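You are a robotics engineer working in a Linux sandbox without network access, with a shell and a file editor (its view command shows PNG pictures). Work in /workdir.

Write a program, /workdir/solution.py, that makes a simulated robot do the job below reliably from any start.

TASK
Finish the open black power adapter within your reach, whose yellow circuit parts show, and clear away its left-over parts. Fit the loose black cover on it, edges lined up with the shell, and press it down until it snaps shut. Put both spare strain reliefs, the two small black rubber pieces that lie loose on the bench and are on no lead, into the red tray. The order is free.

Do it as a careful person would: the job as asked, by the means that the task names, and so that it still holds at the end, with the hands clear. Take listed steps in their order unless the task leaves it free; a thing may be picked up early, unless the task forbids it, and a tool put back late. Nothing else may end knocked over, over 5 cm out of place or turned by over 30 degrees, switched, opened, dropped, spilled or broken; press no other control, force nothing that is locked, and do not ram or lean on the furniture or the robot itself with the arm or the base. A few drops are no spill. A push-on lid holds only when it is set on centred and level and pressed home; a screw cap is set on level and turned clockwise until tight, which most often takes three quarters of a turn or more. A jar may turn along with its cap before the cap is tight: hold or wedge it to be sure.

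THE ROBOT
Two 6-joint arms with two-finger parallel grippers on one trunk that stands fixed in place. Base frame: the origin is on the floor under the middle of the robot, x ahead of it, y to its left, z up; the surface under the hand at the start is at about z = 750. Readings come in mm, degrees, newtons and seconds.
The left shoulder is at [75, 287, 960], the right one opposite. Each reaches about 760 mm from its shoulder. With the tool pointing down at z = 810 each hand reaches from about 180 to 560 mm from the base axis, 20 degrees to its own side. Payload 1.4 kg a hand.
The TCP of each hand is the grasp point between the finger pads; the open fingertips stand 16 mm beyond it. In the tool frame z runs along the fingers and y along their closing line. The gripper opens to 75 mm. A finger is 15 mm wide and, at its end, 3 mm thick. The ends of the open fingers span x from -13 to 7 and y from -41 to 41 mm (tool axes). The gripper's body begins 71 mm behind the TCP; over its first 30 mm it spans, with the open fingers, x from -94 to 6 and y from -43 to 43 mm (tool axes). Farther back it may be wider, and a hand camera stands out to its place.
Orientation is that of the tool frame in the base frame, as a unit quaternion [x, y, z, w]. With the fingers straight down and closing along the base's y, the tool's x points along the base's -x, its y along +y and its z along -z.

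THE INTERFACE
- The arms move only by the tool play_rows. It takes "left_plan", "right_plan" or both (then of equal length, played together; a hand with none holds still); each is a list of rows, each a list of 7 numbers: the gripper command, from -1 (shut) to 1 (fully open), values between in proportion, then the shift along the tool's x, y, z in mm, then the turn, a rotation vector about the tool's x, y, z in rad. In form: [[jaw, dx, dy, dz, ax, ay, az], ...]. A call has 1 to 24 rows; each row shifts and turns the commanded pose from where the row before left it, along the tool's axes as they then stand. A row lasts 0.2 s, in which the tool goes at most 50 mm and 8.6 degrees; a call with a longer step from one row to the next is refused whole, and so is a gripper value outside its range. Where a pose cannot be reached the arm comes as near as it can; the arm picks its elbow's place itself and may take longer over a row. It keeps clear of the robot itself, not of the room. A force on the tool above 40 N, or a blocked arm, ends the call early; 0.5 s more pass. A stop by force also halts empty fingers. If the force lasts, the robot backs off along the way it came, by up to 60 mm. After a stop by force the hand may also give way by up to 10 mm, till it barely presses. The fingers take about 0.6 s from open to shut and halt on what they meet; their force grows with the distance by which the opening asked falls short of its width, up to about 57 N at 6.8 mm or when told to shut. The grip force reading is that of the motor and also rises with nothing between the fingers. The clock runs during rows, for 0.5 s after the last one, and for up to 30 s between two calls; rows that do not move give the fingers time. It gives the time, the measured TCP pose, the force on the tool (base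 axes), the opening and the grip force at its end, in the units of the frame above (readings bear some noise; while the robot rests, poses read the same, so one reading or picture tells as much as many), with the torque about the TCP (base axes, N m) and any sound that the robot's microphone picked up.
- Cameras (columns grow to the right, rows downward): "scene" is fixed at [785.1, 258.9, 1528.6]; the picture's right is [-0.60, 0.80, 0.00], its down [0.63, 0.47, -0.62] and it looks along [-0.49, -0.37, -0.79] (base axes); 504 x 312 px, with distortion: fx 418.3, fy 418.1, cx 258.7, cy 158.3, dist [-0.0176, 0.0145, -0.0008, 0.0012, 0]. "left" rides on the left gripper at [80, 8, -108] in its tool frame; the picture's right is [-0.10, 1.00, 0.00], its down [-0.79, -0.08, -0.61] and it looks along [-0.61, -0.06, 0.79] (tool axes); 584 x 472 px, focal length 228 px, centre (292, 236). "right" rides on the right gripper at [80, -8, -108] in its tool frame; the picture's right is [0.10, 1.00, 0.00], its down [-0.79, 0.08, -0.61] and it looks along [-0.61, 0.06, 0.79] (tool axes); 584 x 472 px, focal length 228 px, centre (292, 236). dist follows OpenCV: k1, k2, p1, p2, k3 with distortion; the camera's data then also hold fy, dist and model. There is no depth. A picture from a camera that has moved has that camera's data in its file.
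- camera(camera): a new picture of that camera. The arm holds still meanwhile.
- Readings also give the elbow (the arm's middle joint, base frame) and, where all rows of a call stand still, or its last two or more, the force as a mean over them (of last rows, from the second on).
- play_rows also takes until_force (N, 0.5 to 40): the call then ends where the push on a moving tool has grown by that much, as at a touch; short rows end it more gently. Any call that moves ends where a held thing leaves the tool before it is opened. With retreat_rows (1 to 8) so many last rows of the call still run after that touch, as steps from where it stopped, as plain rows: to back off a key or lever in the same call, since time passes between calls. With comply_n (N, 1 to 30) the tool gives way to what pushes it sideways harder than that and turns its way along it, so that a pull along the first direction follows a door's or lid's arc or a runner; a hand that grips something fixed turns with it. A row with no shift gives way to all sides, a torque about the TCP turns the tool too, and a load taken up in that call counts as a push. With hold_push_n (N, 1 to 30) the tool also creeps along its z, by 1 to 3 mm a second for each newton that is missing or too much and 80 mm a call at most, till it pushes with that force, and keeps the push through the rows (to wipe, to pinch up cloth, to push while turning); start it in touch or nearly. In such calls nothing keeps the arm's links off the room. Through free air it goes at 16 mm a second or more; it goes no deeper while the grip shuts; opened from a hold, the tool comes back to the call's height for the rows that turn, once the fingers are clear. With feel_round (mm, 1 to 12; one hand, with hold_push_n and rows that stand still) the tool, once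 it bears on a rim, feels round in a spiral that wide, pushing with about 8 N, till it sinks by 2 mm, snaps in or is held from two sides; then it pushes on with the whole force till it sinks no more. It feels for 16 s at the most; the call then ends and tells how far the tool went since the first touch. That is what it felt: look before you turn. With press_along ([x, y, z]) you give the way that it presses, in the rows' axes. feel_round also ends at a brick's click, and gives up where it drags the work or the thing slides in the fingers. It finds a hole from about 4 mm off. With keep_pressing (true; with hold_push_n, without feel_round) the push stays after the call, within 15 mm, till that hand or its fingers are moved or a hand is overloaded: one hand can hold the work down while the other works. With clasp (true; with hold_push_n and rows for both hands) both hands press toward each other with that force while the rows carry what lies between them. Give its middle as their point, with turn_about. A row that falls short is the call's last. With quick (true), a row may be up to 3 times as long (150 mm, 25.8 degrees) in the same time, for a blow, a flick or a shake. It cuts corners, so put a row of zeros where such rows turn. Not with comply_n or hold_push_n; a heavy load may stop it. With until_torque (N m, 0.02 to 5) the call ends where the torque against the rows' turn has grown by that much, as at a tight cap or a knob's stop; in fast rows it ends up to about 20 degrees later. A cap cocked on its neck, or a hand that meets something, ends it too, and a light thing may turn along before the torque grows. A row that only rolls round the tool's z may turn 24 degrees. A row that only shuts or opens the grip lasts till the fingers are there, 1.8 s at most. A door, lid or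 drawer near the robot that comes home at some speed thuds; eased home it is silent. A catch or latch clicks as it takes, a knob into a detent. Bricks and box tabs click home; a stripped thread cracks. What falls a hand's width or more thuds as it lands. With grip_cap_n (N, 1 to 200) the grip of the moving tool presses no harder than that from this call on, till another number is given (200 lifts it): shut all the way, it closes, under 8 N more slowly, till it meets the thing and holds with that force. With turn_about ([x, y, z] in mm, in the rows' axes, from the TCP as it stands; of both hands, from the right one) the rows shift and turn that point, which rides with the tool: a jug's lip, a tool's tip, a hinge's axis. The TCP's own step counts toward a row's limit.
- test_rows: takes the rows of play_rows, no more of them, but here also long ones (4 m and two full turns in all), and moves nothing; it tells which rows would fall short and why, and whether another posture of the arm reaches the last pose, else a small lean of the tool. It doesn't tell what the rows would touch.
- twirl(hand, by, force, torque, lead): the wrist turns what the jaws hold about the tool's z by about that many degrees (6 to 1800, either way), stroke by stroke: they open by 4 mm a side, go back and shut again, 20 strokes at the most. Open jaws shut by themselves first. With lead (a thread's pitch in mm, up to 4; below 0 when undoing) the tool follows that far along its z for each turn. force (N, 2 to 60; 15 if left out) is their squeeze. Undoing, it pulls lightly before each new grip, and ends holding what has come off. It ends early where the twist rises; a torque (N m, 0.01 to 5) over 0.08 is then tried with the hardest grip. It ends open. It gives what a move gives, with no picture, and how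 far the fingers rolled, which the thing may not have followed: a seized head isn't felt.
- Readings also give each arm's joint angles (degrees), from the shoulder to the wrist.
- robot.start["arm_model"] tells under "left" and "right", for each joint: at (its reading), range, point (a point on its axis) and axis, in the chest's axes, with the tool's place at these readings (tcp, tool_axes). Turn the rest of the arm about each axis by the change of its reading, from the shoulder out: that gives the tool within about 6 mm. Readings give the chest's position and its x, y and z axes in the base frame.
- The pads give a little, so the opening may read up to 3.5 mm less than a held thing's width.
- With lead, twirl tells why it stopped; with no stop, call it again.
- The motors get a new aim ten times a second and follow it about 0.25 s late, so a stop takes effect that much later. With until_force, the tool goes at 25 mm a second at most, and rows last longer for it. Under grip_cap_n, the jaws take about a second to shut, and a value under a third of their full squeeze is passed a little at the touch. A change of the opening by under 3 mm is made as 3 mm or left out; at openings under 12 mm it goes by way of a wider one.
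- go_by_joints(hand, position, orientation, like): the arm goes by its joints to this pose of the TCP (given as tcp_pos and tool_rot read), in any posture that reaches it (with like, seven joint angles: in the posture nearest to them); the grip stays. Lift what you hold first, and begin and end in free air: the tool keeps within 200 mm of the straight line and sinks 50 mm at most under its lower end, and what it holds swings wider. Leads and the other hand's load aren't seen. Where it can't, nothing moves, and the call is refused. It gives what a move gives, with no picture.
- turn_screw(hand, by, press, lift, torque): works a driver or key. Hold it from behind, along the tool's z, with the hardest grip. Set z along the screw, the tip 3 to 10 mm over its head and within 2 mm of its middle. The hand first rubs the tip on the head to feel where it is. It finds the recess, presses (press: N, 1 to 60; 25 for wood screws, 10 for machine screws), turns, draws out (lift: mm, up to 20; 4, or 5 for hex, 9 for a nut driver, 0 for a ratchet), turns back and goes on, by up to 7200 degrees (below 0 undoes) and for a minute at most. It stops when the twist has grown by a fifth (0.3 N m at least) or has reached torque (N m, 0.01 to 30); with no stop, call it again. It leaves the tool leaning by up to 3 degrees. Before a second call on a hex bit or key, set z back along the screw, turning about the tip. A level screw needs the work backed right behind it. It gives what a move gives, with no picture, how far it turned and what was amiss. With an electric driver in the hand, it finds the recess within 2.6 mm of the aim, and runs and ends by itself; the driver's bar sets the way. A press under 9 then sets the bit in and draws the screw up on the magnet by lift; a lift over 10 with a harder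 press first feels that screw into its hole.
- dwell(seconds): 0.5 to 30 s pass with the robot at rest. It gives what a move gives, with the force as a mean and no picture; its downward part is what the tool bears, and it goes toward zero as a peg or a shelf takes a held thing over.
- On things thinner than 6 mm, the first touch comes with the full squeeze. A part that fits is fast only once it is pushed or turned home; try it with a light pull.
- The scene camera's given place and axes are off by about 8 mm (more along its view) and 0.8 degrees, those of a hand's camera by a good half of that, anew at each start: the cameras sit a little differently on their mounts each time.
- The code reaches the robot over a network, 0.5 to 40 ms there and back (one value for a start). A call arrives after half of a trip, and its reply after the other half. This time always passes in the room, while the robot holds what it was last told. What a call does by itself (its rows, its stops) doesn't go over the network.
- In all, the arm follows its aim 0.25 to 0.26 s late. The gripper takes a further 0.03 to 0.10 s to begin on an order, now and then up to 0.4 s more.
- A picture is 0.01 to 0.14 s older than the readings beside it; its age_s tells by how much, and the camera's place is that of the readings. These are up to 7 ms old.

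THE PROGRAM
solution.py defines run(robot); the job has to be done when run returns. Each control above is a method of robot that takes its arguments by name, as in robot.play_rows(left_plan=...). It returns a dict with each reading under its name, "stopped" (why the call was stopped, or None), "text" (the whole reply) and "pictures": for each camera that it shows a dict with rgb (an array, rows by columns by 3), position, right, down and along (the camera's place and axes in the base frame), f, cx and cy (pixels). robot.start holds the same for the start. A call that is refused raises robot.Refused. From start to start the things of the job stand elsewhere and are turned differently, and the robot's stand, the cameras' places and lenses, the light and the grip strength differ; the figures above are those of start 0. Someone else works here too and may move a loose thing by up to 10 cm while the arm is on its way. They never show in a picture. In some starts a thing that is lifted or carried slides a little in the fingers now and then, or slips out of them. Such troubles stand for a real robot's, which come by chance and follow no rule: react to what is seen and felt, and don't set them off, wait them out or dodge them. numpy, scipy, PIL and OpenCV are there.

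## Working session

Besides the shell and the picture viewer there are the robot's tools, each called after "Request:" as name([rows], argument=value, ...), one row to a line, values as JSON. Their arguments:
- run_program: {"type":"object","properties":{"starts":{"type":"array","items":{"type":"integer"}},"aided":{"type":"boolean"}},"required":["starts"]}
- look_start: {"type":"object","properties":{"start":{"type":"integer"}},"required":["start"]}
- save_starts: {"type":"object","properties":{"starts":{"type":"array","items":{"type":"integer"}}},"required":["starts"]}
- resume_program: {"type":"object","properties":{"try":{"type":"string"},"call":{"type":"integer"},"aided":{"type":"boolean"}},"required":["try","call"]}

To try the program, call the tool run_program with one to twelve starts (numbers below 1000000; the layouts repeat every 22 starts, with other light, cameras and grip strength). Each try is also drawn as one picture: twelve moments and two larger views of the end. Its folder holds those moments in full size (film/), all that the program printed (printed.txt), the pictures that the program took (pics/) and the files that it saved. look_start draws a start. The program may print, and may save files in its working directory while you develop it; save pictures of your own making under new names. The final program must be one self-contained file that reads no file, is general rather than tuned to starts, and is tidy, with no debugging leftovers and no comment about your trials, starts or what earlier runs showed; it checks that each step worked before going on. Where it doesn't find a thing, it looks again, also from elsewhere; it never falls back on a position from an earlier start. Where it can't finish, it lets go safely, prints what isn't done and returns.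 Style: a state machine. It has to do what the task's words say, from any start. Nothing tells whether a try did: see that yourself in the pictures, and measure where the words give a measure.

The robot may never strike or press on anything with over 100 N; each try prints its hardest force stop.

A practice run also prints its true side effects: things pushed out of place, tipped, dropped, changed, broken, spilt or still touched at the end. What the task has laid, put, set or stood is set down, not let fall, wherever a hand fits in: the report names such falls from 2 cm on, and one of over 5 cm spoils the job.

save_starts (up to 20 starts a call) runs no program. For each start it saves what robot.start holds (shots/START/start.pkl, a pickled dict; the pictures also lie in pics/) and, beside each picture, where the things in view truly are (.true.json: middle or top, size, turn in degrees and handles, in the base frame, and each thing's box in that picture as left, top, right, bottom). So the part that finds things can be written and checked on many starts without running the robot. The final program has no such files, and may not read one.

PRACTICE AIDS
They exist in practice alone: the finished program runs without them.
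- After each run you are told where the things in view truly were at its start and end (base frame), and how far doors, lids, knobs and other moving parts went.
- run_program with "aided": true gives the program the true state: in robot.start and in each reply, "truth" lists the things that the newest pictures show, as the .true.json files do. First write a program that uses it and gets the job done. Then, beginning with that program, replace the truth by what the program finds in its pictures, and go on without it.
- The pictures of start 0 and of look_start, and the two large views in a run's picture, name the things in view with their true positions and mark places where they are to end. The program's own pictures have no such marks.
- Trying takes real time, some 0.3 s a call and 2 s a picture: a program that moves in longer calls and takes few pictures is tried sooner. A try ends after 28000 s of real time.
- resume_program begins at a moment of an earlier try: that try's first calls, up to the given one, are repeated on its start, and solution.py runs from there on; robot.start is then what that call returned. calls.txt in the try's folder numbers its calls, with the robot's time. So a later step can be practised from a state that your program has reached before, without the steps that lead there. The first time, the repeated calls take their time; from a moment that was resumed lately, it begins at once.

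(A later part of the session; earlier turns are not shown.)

View /workdir/view/m.png

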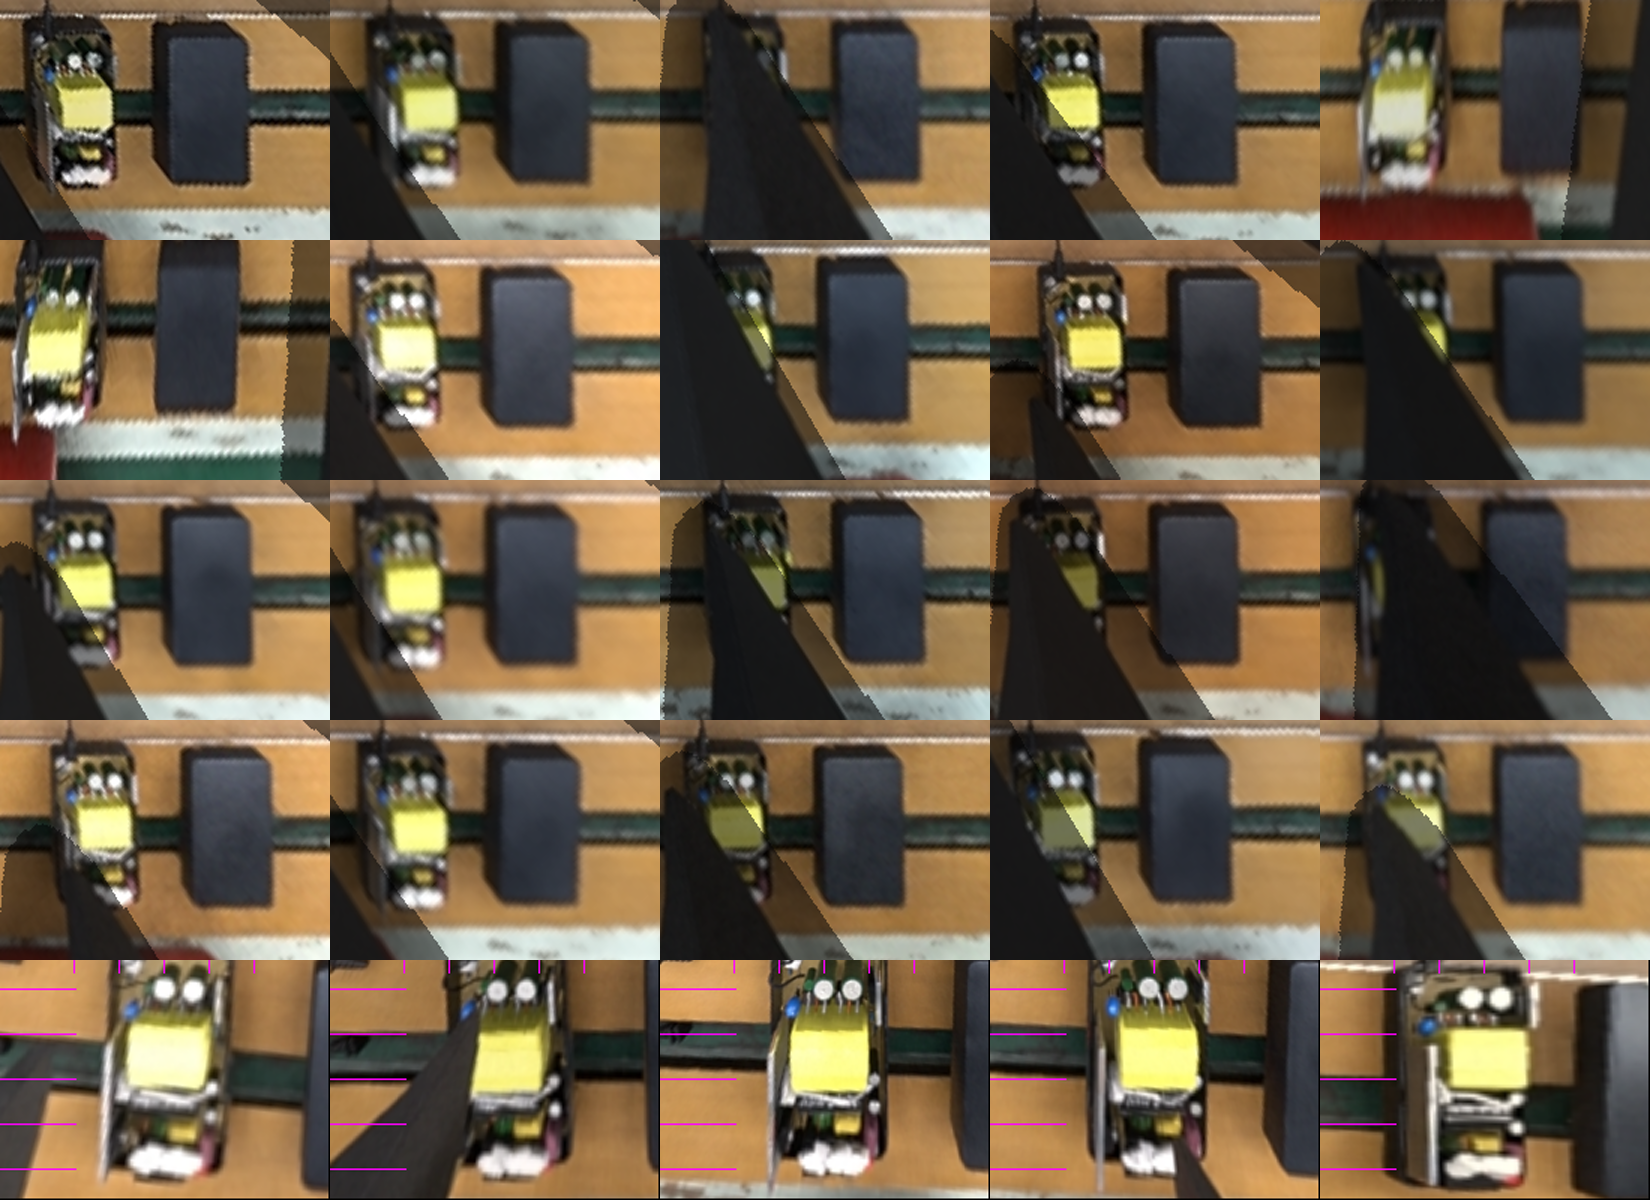

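```bash
cd /workdir && ls -la . src dev runs && cat src/a_base.py
```

```text
.:
total 68
drwxr-xr-x 10 agent agent  4096 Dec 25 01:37 .
drwxr-xr-x 22 root  root   4096 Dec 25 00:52 ..
drwxr-xr-x  2 agent agent  4096 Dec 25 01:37 __pycache__
drwxr-xr-x  3 agent agent  4096 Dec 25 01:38 dev
drwxr-xr-x  2 agent agent  4096 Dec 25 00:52 pics
drwxr-xr-x 10 agent agent  4096 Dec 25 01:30 runs
drwxr-xr-x 42 agent agent  4096 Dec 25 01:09 shots
-rw-r--r--  1 agent agent 26535 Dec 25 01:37 solution.py
drwxr-xr-x  2 agent agent  4096 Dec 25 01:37 src
drwxr-xr-x  3 agent agent  4096 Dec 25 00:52 start0
drwxr-xr-x  2 agent agent  4096 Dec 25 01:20 view

dev:
total 156
drwxr-xr-x  3 agent agent  4096 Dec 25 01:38 .
drwxr-xr-x 10 agent agent  4096 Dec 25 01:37 ..
drwxr-xr-x  2 agent agent  4096 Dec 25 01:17 __pycache__
-rw-r--r--  1 agent agent   797 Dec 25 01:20 an1.py
-rw-r--r--  1 agent agent   907 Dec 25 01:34 an2.py
-rwxr-xr-x  1 agent agent   245 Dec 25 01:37 build.sh
-rw-r--r--  1 agent agent 26460 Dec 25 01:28 cal1.pkl
-rw-r--r--  1 agent agent  4481 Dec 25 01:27 cal1.py
-rw-r--r--  1 agent agent 14825 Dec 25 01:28 cal2.pkl
-rw-r--r--  1 agent agent  3034 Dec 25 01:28 cal2.py
-rw-r--r--  1 agent agent  3491 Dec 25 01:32 cal3.py
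-rw-r--r--  1 agent agent  1963 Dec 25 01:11 kin.py
-rw-r--r--  1 agent agent  1837 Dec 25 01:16 lib0.py
-rw-r--r--  1 agent agent   963 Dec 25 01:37 logtail.py
-rw-r--r--  1 agent agent 26535 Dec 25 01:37 main.py
-rw-r--r--  1 agent agent   777 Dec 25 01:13 mont.py
-rw-r--r--  1 agent agent  1261 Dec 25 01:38 off.py
-rw-r--r--  1 agent agent   984 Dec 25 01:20 plot.py
-rw-r--r--  1 agent agent  1777 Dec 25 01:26 rect.py
-rw-r--r--  1 agent agent   443 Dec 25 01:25 show.py
-rw-r--r--  1 agent agent   850 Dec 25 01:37 t1.py
-rw-r--r--  1 agent agent  1169 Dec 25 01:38 t2.py
-rw-r--r--  1 agent agent  3462 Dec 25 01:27 vis.py

runs:
total 40
drwxr-xr-x 10 agent agent 4096 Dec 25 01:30 .
drwxr-xr-x 10 agent agent 4096 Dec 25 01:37 ..
drwxr-xr-x  4 agent agent 4096 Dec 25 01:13 003_start0
drwxr-xr-x  4 agent agent 4096 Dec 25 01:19 004_start1
drwxr-xr-x  4 agent agent 4096 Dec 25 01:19 004_start2
drwxr-xr-x  4 agent agent 4096 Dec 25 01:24 005_start12
drwxr-xr-x  4 agent agent 4096 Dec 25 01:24 005_start19
drwxr-xr-x  4 agent agent 4096 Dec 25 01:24 005_start4
drwxr-xr-x  4 agent agent 4096 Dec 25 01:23 005_start9
drwxr-xr-x  4 agent agent 4096 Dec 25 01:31 006_start0

src:
total 44
drwxr-xr-x  2 agent agent  4096 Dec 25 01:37 .
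drwxr-xr-x 10 agent agent  4096 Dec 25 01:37 ..
-rw-r--r--  1 agent agent  4505 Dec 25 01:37 a_base.py
-rw-r--r--  1 agent agent 13663 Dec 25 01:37 b_vision.py
-rw-r--r--  1 agent agent  8367 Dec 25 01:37 c_arm.py
"""Close the open power adapter and put both spare strain reliefs into the red tray.

All geometry is reckoned in the bench frame: x runs across the bench, away from
the robot, from the middle of the groove; y runs along the bench; z is the
height over the floor. Lengths are in mm and angles in degrees.

The arms' readings are some way off the truth, so every picture is first placed
by the bench's long edges, and the fingertips in it tell where the hand is.
"""
import cv2
import numpy as np
from numpy.linalg import inv, norm
from scipy.spatial.transform import Rotation


# ---------------------------------------------------------------- geometry

def frame(rotation, position):
    pose = np.eye(4)
    pose[:3, :3] = rotation
    pose[:3, 3] = position
    return pose


def turn(rotvec):
    return Rotation.from_rotvec(rotvec, degrees=True).as_matrix()


def flat(x, y, z, yaw):
    """A level pose."""
    return frame(turn([0, 0, yaw]), [x, y, z])


def apply(pose, points):
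    return np.asarray(points, float) @ pose[:3, :3].T + pose[:3, 3]


def nudged(pose, step):
    """The pose shifted by step[:3] and turned about its origin by step[3:]."""
    return frame(turn(step[3:]) @ pose[:3, :3], pose[:3, 3] + step[:3])


def raised(pose, height):
    return frame(pose[:3, :3], pose[:3, 3] + [0, 0, height])


def between(a, b):
    """The step that nudges pose a into pose b."""
    rotation = Rotation.from_matrix(b[:3, :3] @ a[:3, :3].T)
    return np.r_[b[:3, 3] - a[:3, 3], rotation.as_rotvec(degrees=True)]


def yaw_of(pose):
    return np.degrees(np.arctan2(pose[1, 0], pose[0, 0]))


def tilt_of(pose):
    return np.degrees(np.arccos(min(abs(pose[2, 2]), 1.0)))


def wrapped(angle, period=360):
    return (angle + period / 2) % period - period / 2


def pointing(yaw, lean=0.0, roll=0.0):
    """Tool axes: fingers down, the camera looking toward yaw, the tips leant that way."""
    return turn([0, 0, yaw]) @ turn([roll, 0, 0]) @ turn([0, -lean, 0]) @ np.diag([-1.0, 1, -1])


def rounded_box(length, width, radius, rings):
    """Points of a box with round corners; rings are (height, inset) pairs."""
    points = []
    for height, inset in rings:
        for quarter, (sx, sy) in enumerate(((1, 1), (-1, 1), (-1, -1), (1, -1))):
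            angle = np.linspace(0, np.pi / 2, 7) + quarter * np.pi / 2
            points.append(np.c_[sx * (length / 2 - radius) + (radius - inset) * np.cos(angle),
                                sy * (width / 2 - radius) + (radius - inset) * np.sin(angle),
                                np.full(7, height)])
    return np.vstack(points)


def box(xs, ys, zs):
    return np.array([(x, y, z) for x in xs for y in ys for z in zs], float)


# ------------------------------------------------------------ known shapes

BENCH_Z, BOARD_Z, GROOVE_Z = 750.0, 756.0, 749.0
BENCH_EDGE, TRIM_EDGE, BOARDS_NEAR, GROOVE_HALF, BOARDS_FAR = -200.0, -170.0, -66.3, 13.15, 74.8
# The long edges of the wood: x, z and the side on which the wood lies.
BENCH_LINES = np.array([(TRIM_EDGE, BENCH_Z, 1), (BOARDS_NEAR, BOARD_Z, 1),
                        (-GROOVE_HALF, BOARD_Z, -1), (GROOVE_HALF, BOARD_Z, 1),
                        (BOARDS_FAR, BOARD_Z, -1)])

CASE_LENGTH, CASE_WIDTH = 104.0, 58.0
COVER_HEIGHT, SHELL_HEIGHT, PARTS_HEIGHT = 19.0, 17.0, 33.0
COVER = rounded_box(CASE_LENGTH, CASE_WIDTH, 6.2, [(0, 0), (15.5, 0), (17.3, 0.5), (18.5, 1.7), (19, 3.5)])
SHELL = rounded_box(CASE_LENGTH, CASE_WIDTH, 6.6, [(0, 2), (0.6, 0.6), (2, 0), (SHELL_HEIGHT, 0)])
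OPEN_ADAPTER = rounded_box(CASE_LENGTH, CASE_WIDTH, 6, [(0, 0), (PARTS_HEIGHT, 0)])

FULL_OPENING, TIP_Z = 75.0, 16.0


def fingertip(opening, side):
    """The last 14 mm of a finger, in the tool frame."""
    return np.vstack([box((6, -4.6 - 0.8 * back), side * (opening / 2 + np.array([0, 2.6 + 0.18 * back])),
                          [TIP_Z - back]) for back in (0, 14)])


def hand_parts(opening):
    """Convex parts that together enclose the hand, in the tool frame."""
    parts = [box((8, -94), (-opening / 2 - 30, opening / 2 + 30), (-66, -140)),
             box((8, -94), (-50, 50), (-68, -140))]
    for side in (1, -1):
        root = box((6, -75), side * (opening / 2 + np.array([0, 28])), [-66])
        parts.append(np.vstack([fingertip(opening, side), root]))
    return parts


def surface_height(x):
    x = np.asarray(x, float)
    height = np.where((x > BOARDS_NEAR) & (x < BOARDS_FAR), BOARD_Z, BENCH_Z)
    return np.where(abs(x) < GROOVE_HALF, GROOVE_Z, height)
```

```bash
cd /workdir && cat src/b_vision.py
```

```text
# ---------------------------------------------------------------- pictures

def sample(image, pixels):
    pixels = np.asarray(pixels, np.float32)
    grid = pixels.reshape(-1, pixels.shape[-2], 2)
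    values = cv2.remap(image, grid[..., 0], grid[..., 1], cv2.INTER_LINEAR, borderMode=cv2.BORDER_REPLICATE)
    return values.reshape(pixels.shape[:-1] + image.shape[2:])


def disk(size):
    return cv2.getStructuringElement(cv2.MORPH_ELLIPSE, (size, size))


def ramp(value, low, high):
    return np.clip((value - low) / (high - low), 0, 1)


def woodiness(rgb):
    r, g, b = np.moveaxis(rgb, -1, 0) + 1
    hue = (g - b) / np.maximum(r - b, 1)
    return ramp((r - b) / (r + b), 0.06, 0.14) * ramp(hue, 0.2, 0.3) * ramp(hue, 0.95, 0.85) * ramp(r, 50, 70)


class View:
    """A picture, the pose of its camera, and the pixels that the hand hides."""

    def __init__(self, picture):
        self.rgb = picture["rgb"].astype(np.float32)
        self.red = np.ascontiguousarray(self.rgb[..., 0])
        self.warmth = self.red - self.rgb[..., 2]
        self.focal = picture["f"]
        self.centre = np.array([picture["cx"], picture["cy"]]) - 0.5
        axes = np.array([picture["right"], picture["down"], picture["along"]], float).T
        self.pose = frame(Rotation.from_matrix(axes).as_matrix(), picture["position"])
        self.hidden = np.zeros(self.red.shape, np.uint8)

    def project(self, points, pose=None):
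        pose = self.pose if pose is None else pose
        local = (points - pose[:3, 3]) @ pose[:3, :3]
        return self.focal * local[..., :2] / np.maximum(local[..., 2:], 1.0) + self.centre

    def rays(self, pixels):
        return np.c_[(pixels - self.centre) / self.focal, np.ones(len(pixels))] @ self.pose[:3, :3].T

    def silhouette(self, points, margin=0):
        """Mask of a convex thing, grown by margin pixels."""
        mask = np.zeros_like(self.hidden)
        pixels = np.clip(self.project(points), -5000, 5000)
        cv2.fillConvexPoly(mask, cv2.convexHull(np.round(pixels).astype(np.int32)), 1)
        return cv2.dilate(mask, disk(2 * margin + 1)) if margin else mask

    def shows(self, pixels, also_hidden=0):
        rows, columns = self.hidden.shape
        u, v = np.moveaxis(np.round(np.clip(pixels, -9, 9999)).astype(int), -1, 0)
        inside = (u > 2) & (u < columns - 3) & (v > 2) & (v < rows - 3)
        hidden = self.hidden | also_hidden
        return inside & (hidden[np.clip(v, 0, rows - 1), np.clip(u, 0, columns - 1)] == 0)

    def downward_pixels(self):
        """A thin grid of the free pixels that look down, and their rays."""
        rows, columns = self.hidden.shape
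        pixels = np.mgrid[6:columns:7, 6:rows:6].reshape(2, -1).T
        rays = self.rays(pixels)
        keep = self.shows(pixels) & (rays[:, 2] < -0.3 * norm(rays, axis=1))
        return pixels[keep], rays[keep]


class TopView:
    """A picture redrawn on a level plane, one pixel a mm; rows run along x."""

    def __init__(self, view, height, xs=(BENCH_EDGE - 20, 330), half_length=380):
        self.origin = np.array([xs[0], round(view.pose[1, 3]) - half_length])
        x, y = np.mgrid[:int(xs[1] - xs[0]), :2 * half_length] + self.origin[:, None, None]
        self.x, self.y = x, y
        points = np.dstack([x, y, np.broadcast_to(height, x.shape)])
        self.pixels = view.project(points)
        rays = points - view.pose[:3, 3]
        self.valid = view.shows(self.pixels) & (rays[..., 2] < -0.3 * norm(rays, axis=2))
        self.rgb = sample(view.rgb, self.pixels)

    def blobs(self, mask):
        """The points (x, y) of each connected part of the mask, the largest first."""
        count, labels = cv2.connectedComponents((mask & self.valid).astype(np.uint8))
        cells = np.argwhere(labels)
        owner = labels[cells[:, 0], cells[:, 1]]
        return sorted((cells[owner == k] + self.origin for k in range(1, count)), key=len, reverse=True)


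# ----------------------------------------------------------- model fitting

def search(score, spread, rounds=10, count=250):
    """The step, of about that spread, with the highest score (cross-entropy method)."""
    random = np.random.default_rng(0)
    spread = np.asarray(spread, float)
    mean, shape = np.zeros(len(spread)), np.eye(len(spread))
    for _ in range(rounds):
        trials = random.multivariate_normal(mean, shape, count)
        best = trials[np.argsort(-score(trials * spread))[:count // 10]]
        shape = 0.7 * (best - mean).T @ (best - mean) / len(best) + 0.15 * shape
        mean = best.mean(axis=0)
    return mean * spread


def robust_fit(residuals, step, spread, scale):
    """Gauss-Newton on residuals in pixels, with a prior of that spread about zero."""
    free = np.flatnonzero(spread)
    prior = (1.5 / np.asarray(spread, float)[free]) ** 2
    step = np.array(step, float)
    for _ in range(4):
        error = residuals(step)
        slope = np.stack([residuals(step + 1e-3 * np.eye(len(step))[k]) - error for k in free], axis=1) / 1e-3
        weighted = slope.T / (1 + (error / scale) ** 2) ** 2
        step[free] -= np.linalg.solve(weighted @ slope + np.diag(prior), weighted @ error + prior * step[free])
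    return step


def steepest_rise(image, pixels, normals, reach):
    """Where the image rises most along each normal, and by how much."""
    if not len(pixels):
        return pixels, np.zeros(0)
    offsets = np.arange(-reach - 1.5, reach + 1.6, 0.5)
    lines = pixels[:, None] + offsets[:, None] * normals[:, None]
    across = (normals[:, ::-1] * [-1, 1])[:, None]
    profile = sum(sample(image, lines + k * across) for k in (-1, 0, 1)) / 3
    rise, offsets = profile[:, 4:] - profile[:, :-4], offsets[3:-3]
    peak = np.argmax(rise[:, 1:-1] * (1 - 0.3 * (offsets / reach) ** 2), axis=1)
    before, top, after = (rise[np.arange(len(peak)), peak + k] for k in range(3))
    shift = offsets[peak] + 0.5 * np.clip(0.5 * (before - after) / np.minimum(before - 2 * top + after, -1e-6), -1, 1)
    return pixels + shift[:, None] * normals, top


def outline(view, shape, pose, spacing=2.5):
    """Points of a convex shape that lie on its outline in the view, and the outward normals."""
    pixels = view.project(apply(pose, shape))
    first = cv2.convexHull(pixels.astype(np.float32), returnPoints=False)[:, 0]
    second = np.roll(first, -1)
    sides = pixels[second] - pixels[first]
    ends = np.r_[0, np.cumsum(norm(sides, axis=1))]
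    places = np.arange(0, ends[-1], max(spacing, ends[-1] / 400))
    side = np.searchsorted(ends, places, "right") - 1
    length = np.diff(ends)[side, None]
    share = (places - ends[side])[:, None] / length
    normals = sides[side, ::-1] * [1, -1] / length
    normals *= np.sign(np.sum(normals * (pixels[first[side]] - pixels.mean(axis=0))))
    return shape[first[side]] * (1 - share) + shape[second[side]] * share, normals


def align_outline(view, image, points, normals, pose, spread):
    """Coarse: the pose near the given one at which the image is brighter just outside the outline."""
    soft = cv2.GaussianBlur(image, (0, 0), 1.2)
    arms = points @ pose[:3, :3].T

    def contrast(steps):
        pixels = view.project(arms @ turn(steps[:, 3:]).transpose(0, 2, 1) + pose[:3, 3] + steps[:, None, :3])
        rise = sample(soft, pixels + 2 * normals) - sample(soft, pixels - 2 * normals)
        return np.clip(rise, -30, 70).mean(axis=1)

    return nudged(pose, search(contrast, spread))


def fit_shape(view, shape, pose, spread, coarse=None, hidden=0, image=None):
    """Fit a dark convex thing by its outline.

    Gives its pose and the share of its visible outline that lies on an edge.
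    """
    image = view.red if image is None else image

    def visible_outline(at):
        points, normals = outline(view, shape, at)
        seen = view.shows(view.project(apply(at, points)), hidden)
        return points[seen], normals[seen]

    if len(visible_outline(pose)[0]) < 12:
        return pose, 0.0
    if coarse is not None:
        pose = align_outline(view, image, *visible_outline(pose), pose, coarse)
    step = np.zeros(6)
    for reach in (4, 2.5, 2):
        points, normals = visible_outline(nudged(pose, step))
        edges, rise = steepest_rise(image, view.project(apply(nudged(pose, step), points)), normals, reach)
        clear = rise > 18
        if clear.sum() < 12:
            return pose, 0.0

        def residuals(trial):
            return np.sum((view.project(apply(nudged(pose, trial), points[clear])) - edges[clear]) * normals[clear], 1)

        step = robust_fit(residuals, step, spread, reach / 2.5)
    return nudged(pose, step), np.sum(abs(residuals(step)) < 1) / len(points)


# --------------------------------------------------------------- the bench

def wood_layout(x):
    """Weights for where the bench shows wood and where it does not."""
    return 1.0 * ((x > TRIM_EDGE) & (x < BOARDS_FAR)) - 2.5 * (abs(x) < GROOVE_HALF)


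def find_bench(views):
    """The bench frame in the base frame, roughly, from pictures placed in the base frame."""
    spots, votes = [], []
    for view in views:
        pixels, rays = view.downward_pixels()
        hits = view.pose[:2, 3] + rays[:, :2] * (BOARD_Z - view.pose[2, 3]) / rays[:, 2:]
        near = norm(hits, axis=1) < 800
        spots.append(hits[near])
        votes.append(woodiness(view.rgb[pixels[near, 1], pixels[near, 0]]) - 0.4)
    spots, votes = np.vstack(spots), np.concatenate(votes)
    bins = np.arange(-800, 801, 4)
    layout = wood_layout(np.arange(-200, 201, 4))
    fits = []
    for yaw in np.arange(-90, 90, 1.0):
        profile = np.histogram(spots @ turn([0, 0, yaw])[:2, 0], bins, weights=votes)[0]
        match = np.correlate(profile, layout, "same")
        fits.append((match.max(), yaw, bins[match.argmax()] + 2))
    _, yaw, distance = max(fits)
    return flat(0, 0, 0, yaw) @ flat(distance, 0, 0, 0)


def align_bench(view, tool, mount, spread):
    """Coarse: the tool pose near the given one at which the wood lies where it should."""
    view.pose = tool @ mount
    pixels, rays = view.downward_pixels()
    votes = woodiness(view.rgb[pixels[:, 1], pixels[:, 0]]) - 0.4
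    lever = view.pose[:3, 3] - tool[:3, 3]

    def agreement(steps):
        turns = turn(steps[:, 3:])
        eyes = tool[:3, 3] + steps[:, :3] + turns @ lever
        x = eyes[:, :1] + (BOARD_Z - 2 - eyes[:, 2:]) * (turns[:, 0] @ rays.T) / (turns[:, 2] @ rays.T)
        return wood_layout(x) @ votes - np.sum((steps / np.maximum(spread, 1e-9)) ** 2, axis=1)

    return nudged(tool, search(agreement, spread, rounds=12))


def bench_edges(view, reach):
    """Edge points for the bench's lines: line numbers, model points, pixels, normals; and how many were tried."""
    along = view.pose[1, 3] + 120 * np.sinh(np.linspace(-2, 2, 160))
    lines = np.repeat(np.arange(len(BENCH_LINES)), len(along))
    x, z, side = BENCH_LINES[lines].T
    points = np.c_[x, np.tile(along, len(BENCH_LINES)), z]
    pixels = view.project(points)
    normals = (view.project(points + [0, 1, 0]) - pixels)[:, ::-1] * [-1, 1]
    normals /= norm(normals, axis=1)[:, None] + 1e-9
    normals *= np.sign(np.sum(normals * (view.project(points + [1, 0, 0]) - pixels), axis=1) * side)[:, None]
    seen = view.shows(pixels) & (apply(inv(view.pose), points)[:, 2] > 20)
    # The boards' near edge is marked by their white face, which shows from the front alone.
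    seen &= (x != BOARDS_NEAR) | (view.pose[0, 3] < BOARDS_NEAR - 30)
    edges, rise = steepest_rise(view.warmth, pixels[seen], normals[seen], reach)
    clear = rise > 12
    return lines[seen][clear], points[seen][clear], edges[clear], normals[seen][clear], seen.sum()


def fit_bench(view, tool, mount, spread):
    """Fit the tool pose to the bench's edges; gives it and the share of them that agree."""
    step = np.zeros(6)
    for reach in (7, 4, 2, 2):
        view.pose = nudged(tool, step) @ mount
        lines, points, edges, normals, tried = bench_edges(view, reach)
        if len(lines) < 30:
            return tool, 0.0

        def residuals(trial):
            return np.sum((view.project(points, nudged(tool, trial) @ mount) - edges) * normals, axis=1)

        step = robust_fit(residuals, step, spread, reach / 2.5)
    agreeing = np.bincount(lines[abs(residuals(step)) < 0.8], minlength=len(BENCH_LINES))
    return nudged(tool, step), agreeing.sum() / tried if np.sum(agreeing >= 8) >= 3 else 0.0


def fit_mount(views, mount, opening):
    """The camera's true pose on the hand, from the fingertips in pictures at that opening."""
    view = views[0]
    # The fingers stay dark in all the pictures while what lies behind them changes.
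    image = np.max([other.red for other in views], axis=0)
    kept, view.pose = view.pose, mount
    tips = [outline(view, fingertip(opening, side), np.eye(4), 1.0) for side in (1, -1)]
    points, normals = (np.vstack(part) for part in zip(*tips))
    points, normals = points[points[:, 2] > 4], normals[points[:, 2] > 4]
    spread = np.array([5, 5, 5, 0, 0, 0])
    step = between(np.eye(4), align_outline(view, image, points, normals, np.eye(4), spread))
    for reach in (3, 2):
        edges, rise = steepest_rise(image, view.project(points + step[:3]), normals, reach)

        def residuals(trial):
            return np.sum((view.project(points + trial[:3]) - edges) * normals, axis=1) * (rise > 25)

        step = robust_fit(residuals, step, spread, reach / 2.5)
    good = (abs(residuals(step)) < 1) & (rise > 25)
    view.pose = kept
    support = min(good[points[:, 1] > 0].mean(), good[points[:, 1] < 0].mean())
    return frame(mount[:3, :3], mount[:3, 3] - step[:3]), support
```

```bash
cd /workdir && cat src/c_arm.py && cat dev/build.sh dev/logtail.py dev/off.py dev/mont.py dev/show.py dev/plot.py
```

```text
# ---------------------------------------------------------------- the arms

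class Arm:
    """One arm with its hand and camera. Poses given to it are true poses in the bench frame."""

    JOINTS = [0, 1, 3, 4, 5, 6]
    PLAY = np.array([0.22, 0.7, 0.45, 0.35, 0.25, 0.25])     # how far friction holds each joint back
    LEVER = np.array([9.0, 9.0, 5.0, 4.0, 3.0, 1.2])         # mm at the hand per degree
    ELBOW_BENT = 30.0                                        # beyond this the arm is too nearly straight

    def __init__(self, robot, side):
        self.robot, self.side = robot, side
        start = robot.start
        model = start["arm_model"][side]
        self.zero, self.limits, self.pivots, self.axes = (
            np.array(model[key], float)[self.JOINTS] for key in ("at", "range", "point", "axis"))
        self.axes /= norm(self.axes, axis=1)[:, None]
        self.zero_tool = frame(Rotation.from_matrix(np.transpose(model["tool_axes"])).as_matrix(), model["tcp"])
        self.chest = frame(Rotation.from_matrix(np.transpose(start["chest axes"])).as_matrix(),
                           start["chest position"])
        self.from_base = np.eye(4)
        self.error = np.zeros(6)          # from the pose that is read to the true one
        self.placed = False               # whether a picture has told that error yet
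        self.jaw = 1.0
        self.note(start)
        self.aim = self.joints.copy()     # the joint angles that the motors are told
        self.nominal_mount = inv(self.read_pose) @ View(start["pictures"][side]).pose
        self.mount = self.nominal_mount

    # Kinematics

    def forward(self, joints):
        """The pose that is read at these joint angles, and its slopes by them."""
        link = self.from_base @ self.chest
        pivots, axes = np.zeros((6, 3)), np.zeros((6, 3))
        for k, rotation in enumerate(turn(self.axes * (joints - self.zero)[:, None])):
            pivots[k], axes[k] = apply(link, self.pivots[k]), link[:3, :3] @ self.axes[k]
            link = link @ frame(rotation, self.pivots[k] - rotation @ self.pivots[k])
        pose = link @ self.zero_tool
        return pose, np.vstack([np.radians(np.cross(axes, pose[:3, 3] - pivots)).T, axes.T])

    def inverse(self, pose, joints):
        """Joint angles near the given ones at which that pose is read, and what is left over."""
        weight = np.array([1, 1, 1, 3, 3, 3.0])
        for _ in range(25):
            reached, slopes = self.forward(joints)
            miss, slopes = between(reached, pose) * weight, slopes * weight[:, None]
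            if norm(miss) < 0.02:
                break
            step = np.linalg.solve(slopes.T @ slopes + 0.005 * np.eye(6), slopes.T @ miss)
            joints = np.clip(joints + step * min(1, 25 / max(abs(step).max(), 1e-9)), *self.limits.T)
            joints[2] = max(joints[2], 16.0)
        return joints, norm(miss)

    def to_read(self, pose):
        return nudged(pose, -self.error)

    def joints_for(self, pose, spare=0.0):
        """Joint angles for a true pose, or None where it is not within easy reach."""
        joints, miss = self.inverse(self.to_read(pose), np.array([30.0, 50, 60, 50, 90, 0]))
        margin = np.minimum(joints - self.limits[:, 0], self.limits[:, 1] - joints).min()
        return joints if miss < 0.3 and joints[2] > self.ELBOW_BENT + spare and margin > 3 + spare / 2 else None

    # Readings

    def note(self, reply):
        self.reply = reply
        rotation = Rotation.from_quat(reply[self.side + "_tool_rot"]).as_matrix()
        self.read_pose = self.from_base @ frame(rotation, reply[self.side + "_tcp_pos"])
        self.joints = self.inverse(self.read_pose, np.array(reply[self.side + "_joint angles"])[self.JOINTS])[0]
        self.opening = reply[self.side + "_width"]
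        self.force = self.from_base[:3, :3] @ reply[self.side + "_ft_force"]

    def use_bench(self, bench):
        self.from_base = inv(bench)
        self.note(self.reply)

    @property
    def pose(self):
        return nudged(self.read_pose, self.error)

    # Motion

    def play(self, path, still=0, **options):
        """Send the aim through these joint angles; tells whether the arm went the whole way."""
        rows, last = [], self.forward(self.aim)[0]
        for joints in path:
            pose = self.forward(joints)[0]
            rows.append([self.jaw, *map(float, apply(inv(last), pose[:3, 3])),
                         *map(float, Rotation.from_matrix(last[:3, :3].T @ pose[:3, :3]).as_rotvec())])
            last = pose
        rows += [[self.jaw] + [0.0] * 6] * still
        for first in range(0, len(rows), 24):
            reply = self.robot.play_rows(**{self.side + "_plan": rows[first:first + 24]}, **options)
            self.note(reply)
            if reply["stopped"] or "out of reach" in reply["text"]:
                self.aim = self.joints.copy()
                return False
        if len(path):
            self.aim = path[-1]
        return True

    def path_to(self, goal, pace, straight=True):
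        """Joint angles, a row apart, from the present aim to the goal."""
        start, end = self.forward(self.aim)[0], self.forward(goal)[0]
        way = between(start, end)
        swing = 0 if straight else np.max(abs(goal - self.aim) * self.LEVER)
        count = int(max(norm(way[:3]), swing, norm(way[3:]) * 5) / pace) + 1
        path = []
        for share in np.arange(1, count) / count:
            joints = self.aim + share * (goal - self.aim)
            path.append(self.inverse(nudged(start, share * way), joints)[0] if straight else joints)
        return path + [goal]

    def move(self, pose, pace=20.0, straight=True, **options):
        """Go to the pose, aiming each joint past its goal by what friction will hold it back."""
        goal = self.inverse(self.to_read(pose), self.joints)[0] if straight else self.joints_for(pose, -8)
        if goal is None:
            return False
        lag = np.clip(self.aim - self.joints, -2.2 * self.PLAY, 2.2 * self.PLAY)
        self.aim = self.joints + lag
        way = np.sign(goal - self.joints) * (abs(goal - self.joints) * self.LEVER > 0.25)
        near = np.max(abs(goal - self.joints) * self.LEVER) < 15
        lead = np.where(way == 0, lag, way * np.maximum(self.PLAY, way * lag * near))
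        return self.play(self.path_to(goal + lead, pace, straight), **options)

    def settle(self, pose, within=1.0, pace=20.0, tries=6):
        """Go to the pose and correct until the readings agree with it."""
        for _ in range(tries):
            miss = between(self.pose, pose)
            if norm(miss[:3]) < within and norm(miss[3:]) < 0.5 * within:
                return True
            if not self.move(pose, pace):
                return False
        return norm(between(self.pose, pose)[:3]) < 3 * within

    def set_opening(self, opening, **options):
        self.jaw = float(np.clip(2 * opening / FULL_OPENING - 1, -1, 1))
        return self.play([], still=3, **options)

    # Sight

    def view_of(self, picture):
        view = View(picture)
        view.pose = self.mount
        for part in hand_parts(self.opening):
            view.hidden |= view.silhouette(part, 3 if self.mount is not self.nominal_mount else 12)
        view.pose = self.from_base @ View(picture).pose
        return view

    def place(self, view):
        """Place a view by the bench's edges, and learn from it how far the readings are off."""
        self.read_pose = view.pose @ inv(self.nominal_mount)
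        self.joints = self.inverse(self.read_pose, self.joints)[0]
        near, wide = np.array([3, 0, 3, 1, 1, 1.0]), np.array([12, 0, 9, 3, 3, 3.0])
        fits = [fit_bench(view, self.pose, self.mount, near)] if self.placed else []
        for spread in (near * 1.5, wide):
            if not fits or max(share for _, share in fits) < 0.55:
                fits.append(fit_bench(view, align_bench(view, self.pose, self.mount, spread), self.mount, spread))
        tool, share = max(fits, key=lambda fit: fit[1])
        view.placed = share > 0.35
        if view.placed:
            self.error, self.placed = between(self.read_pose, tool), True
        view.pose = self.pose @ self.mount
        return view

    def look(self):
        return self.place(self.view_of(self.robot.camera(camera=self.side)["pictures"][self.side]))


#!/bin/bash
# build.sh [tail file]
cd /workdir
cat src/[a-h]_*.py > dev/main.py
if [ -n "$1" ]; then cat dev/main.py dev/$1 dev/logtail.py > solution.py; else cp dev/main.py solution.py; fi
python3 -m py_compile solution.py && wc -l solution.py


# ---- development only
import pickle as _pickle, traceback as _tb
np.set_printoptions(precision=1, suppress=True, linewidth=200)
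class _Logged:
    def __init__(self, robot):
        self._robot, self.start, self.Refused, self.log = robot, robot.start, robot.Refused, [("start", {}, robot.start)]
    def __getattr__(self, name):
        def call(**kw):
            reply = getattr(self._robot, name)(**kw)
            self.log.append((name, kw, reply))
            extra = [l for l in reply["text"].split("\n") if not l.startswith(("left_", "right_", "chest", "clock", "left joints", "right joints", "taken"))]
            if extra: print("   #%d %s:" % (len(self.log) - 1, name), " | ".join(extra)[:300])
            return reply
        return call
_run = run
def run(robot):
    logged = _Logged(robot)
    try:
        _run(logged)
    except Exception:
        print(_tb.format_exc())
    finally:
        _pickle.dump(logged.log, open("log.pkl", "wb"))
from main import *
import pickle,json,time,sys
from mont import mont
np.set_printoptions(precision=1,suppress=True,linewidth=200)
class R: pass
def start_views(s):
    r=R(); r.start=pickle.load(open(f'../shots/{s}/start.pkl','rb'))
    arms=[Arm(r,h) for h in ('left','right')]
    B=flat(0,0,0,-45); T=[t for c in ('scene','left','right') for t in json.load(open(f'../shots/{s}/pics/000_{c}.true.json'))['things']]
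    ad=[t['centre'] for t in T if t['name']=='closed power adapter'][0]
    B=B@flat(apply(inv(B),ad)[0]+16.2,0,0,0)
    for a in arms: a.use_bench(B)
    return B,T,[a.place(a.view_of(r.start['pictures'][a.side])) for a in arms]
def old_views(run):
    L=pickle.load(open(f'../runs/{run}/log.pkl','rb')); r=R(); r.start=L[0][2]
    arms={h:Arm(r,h) for h in ('left','right')}; T=r.start['truth']
    B=flat(0,0,0,-45); ad=[t['centre'] for t in T if t['name']=='closed power adapter'][0]
    B=B@flat(apply(inv(B),ad)[0]+16.2,0,0,0)
    for a in arms.values(): a.use_bench(B)
    out=[]
    for t,k,rep in L:
        if t=='shot':
            a=arms[k[0]]; a.note(rep); v=a.place(a.view_of(rep['pictures'][k[0]])); v.tag=k; v.error=a.error; out.append(v)
    return B,T,out
def bgr(x): return np.clip(x,0,255).astype(np.uint8)[:,:,::-1].copy()
import cv2,sys,numpy as np
def mont(ims,out,cols=3,scale=1,labels=None):
    h=max(i.shape[0] for i in ims); w=max(i.shape[1] for i in ims)
    L=[]
    for k,i in enumerate(ims):
        c=np.zeros((h,w,3),np.uint8); c[:i.shape[0],:i.shape[1]]=i
        if scale!=1: c=cv2.resize(c,None,fx=scale,fy=scale,interpolation=cv2.INTER_CUBIC if scale>1 else cv2.INTER_AREA)
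        if labels: cv2.putText(c,str(labels[k]),(5,18),0,0.55,(0,255,255),2)
        L.append(c)
    while len(L)%cols: L.append(np.zeros_like(L[0]))
    cv2.imwrite(out,np.vstack([np.hstack(L[i:i+cols]) for i in range(0,len(L),cols)]))
if __name__=='__main__':
    fs=sys.argv[3:]
    mont([cv2.imread(f) for f in fs],'/workdir/view/m.png',int(sys.argv[1]),float(sys.argv[2]),[f.split('/')[-1] for f in fs])
import pickle,sys,numpy as np
from mont import mont
def shots(f):
    L=pickle.load(open(f,'rb'))
    return [(a[0],a[1],r) for t,a,r in L if t=='shot']
if __name__=='__main__':
    S=shots(sys.argv[1]); idx=eval(sys.argv[2]); idx=[i for i in idx if i<len(S)]
    mont([S[i][2]['pictures'][S[i][0]]['rgb'][:,:,::-1] for i in idx],'../view/m.png',int(sys.argv[3]),float(sys.argv[4]),[f'{i} {S[i][0]} {S[i][1]}' for i in idx])
    print(len(S))
import cv2,numpy as np
COL=[(200,60,0),(0,0,220),(0,150,0),(160,0,160),(0,140,200),(90,90,90)]
def panel(series,w=300,h=240,xl=None,yl=None,title='',line=False):
    im=np.full((h,w,3),255,np.uint8)
    X=np.concatenate([np.asarray(s[0],float) for s in series]); Y=np.concatenate([np.asarray(s[1],float) for s in series])
    xl=xl or (X.min(),X.max()+1e-9); yl=yl or (Y.min(),Y.max()+1e-9)
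    fx=lambda x:int(30+(w-40)*(x-xl[0])/(xl[1]-xl[0])); fy=lambda y:int(h-20-(h-40)*(y-yl[0])/(yl[1]-yl[0]))
    cv2.line(im,(fx(0),0),(fx(0),h),(200,200,200)); cv2.line(im,(0,fy(0)),(w,fy(0)),(200,200,200))
    for k,(x,y) in enumerate(series):
        P=[(fx(a),fy(b)) for a,b in zip(x,y)]
        for p in P: cv2.circle(im,p,2,COL[k%6],-1)
        if line:
            for a,b in zip(P,P[1:]): cv2.line(im,a,b,COL[k%6],1)
    cv2.putText(im,f'{title} x[{xl[0]:.1f},{xl[1]:.1f}] y[{yl[0]:.2f},{yl[1]:.2f}]',(2,12),0,0.4,(0,0,0),1)
    cv2.rectangle(im,(0,0),(w-1,h-1),(0,0,0))
    return im
```

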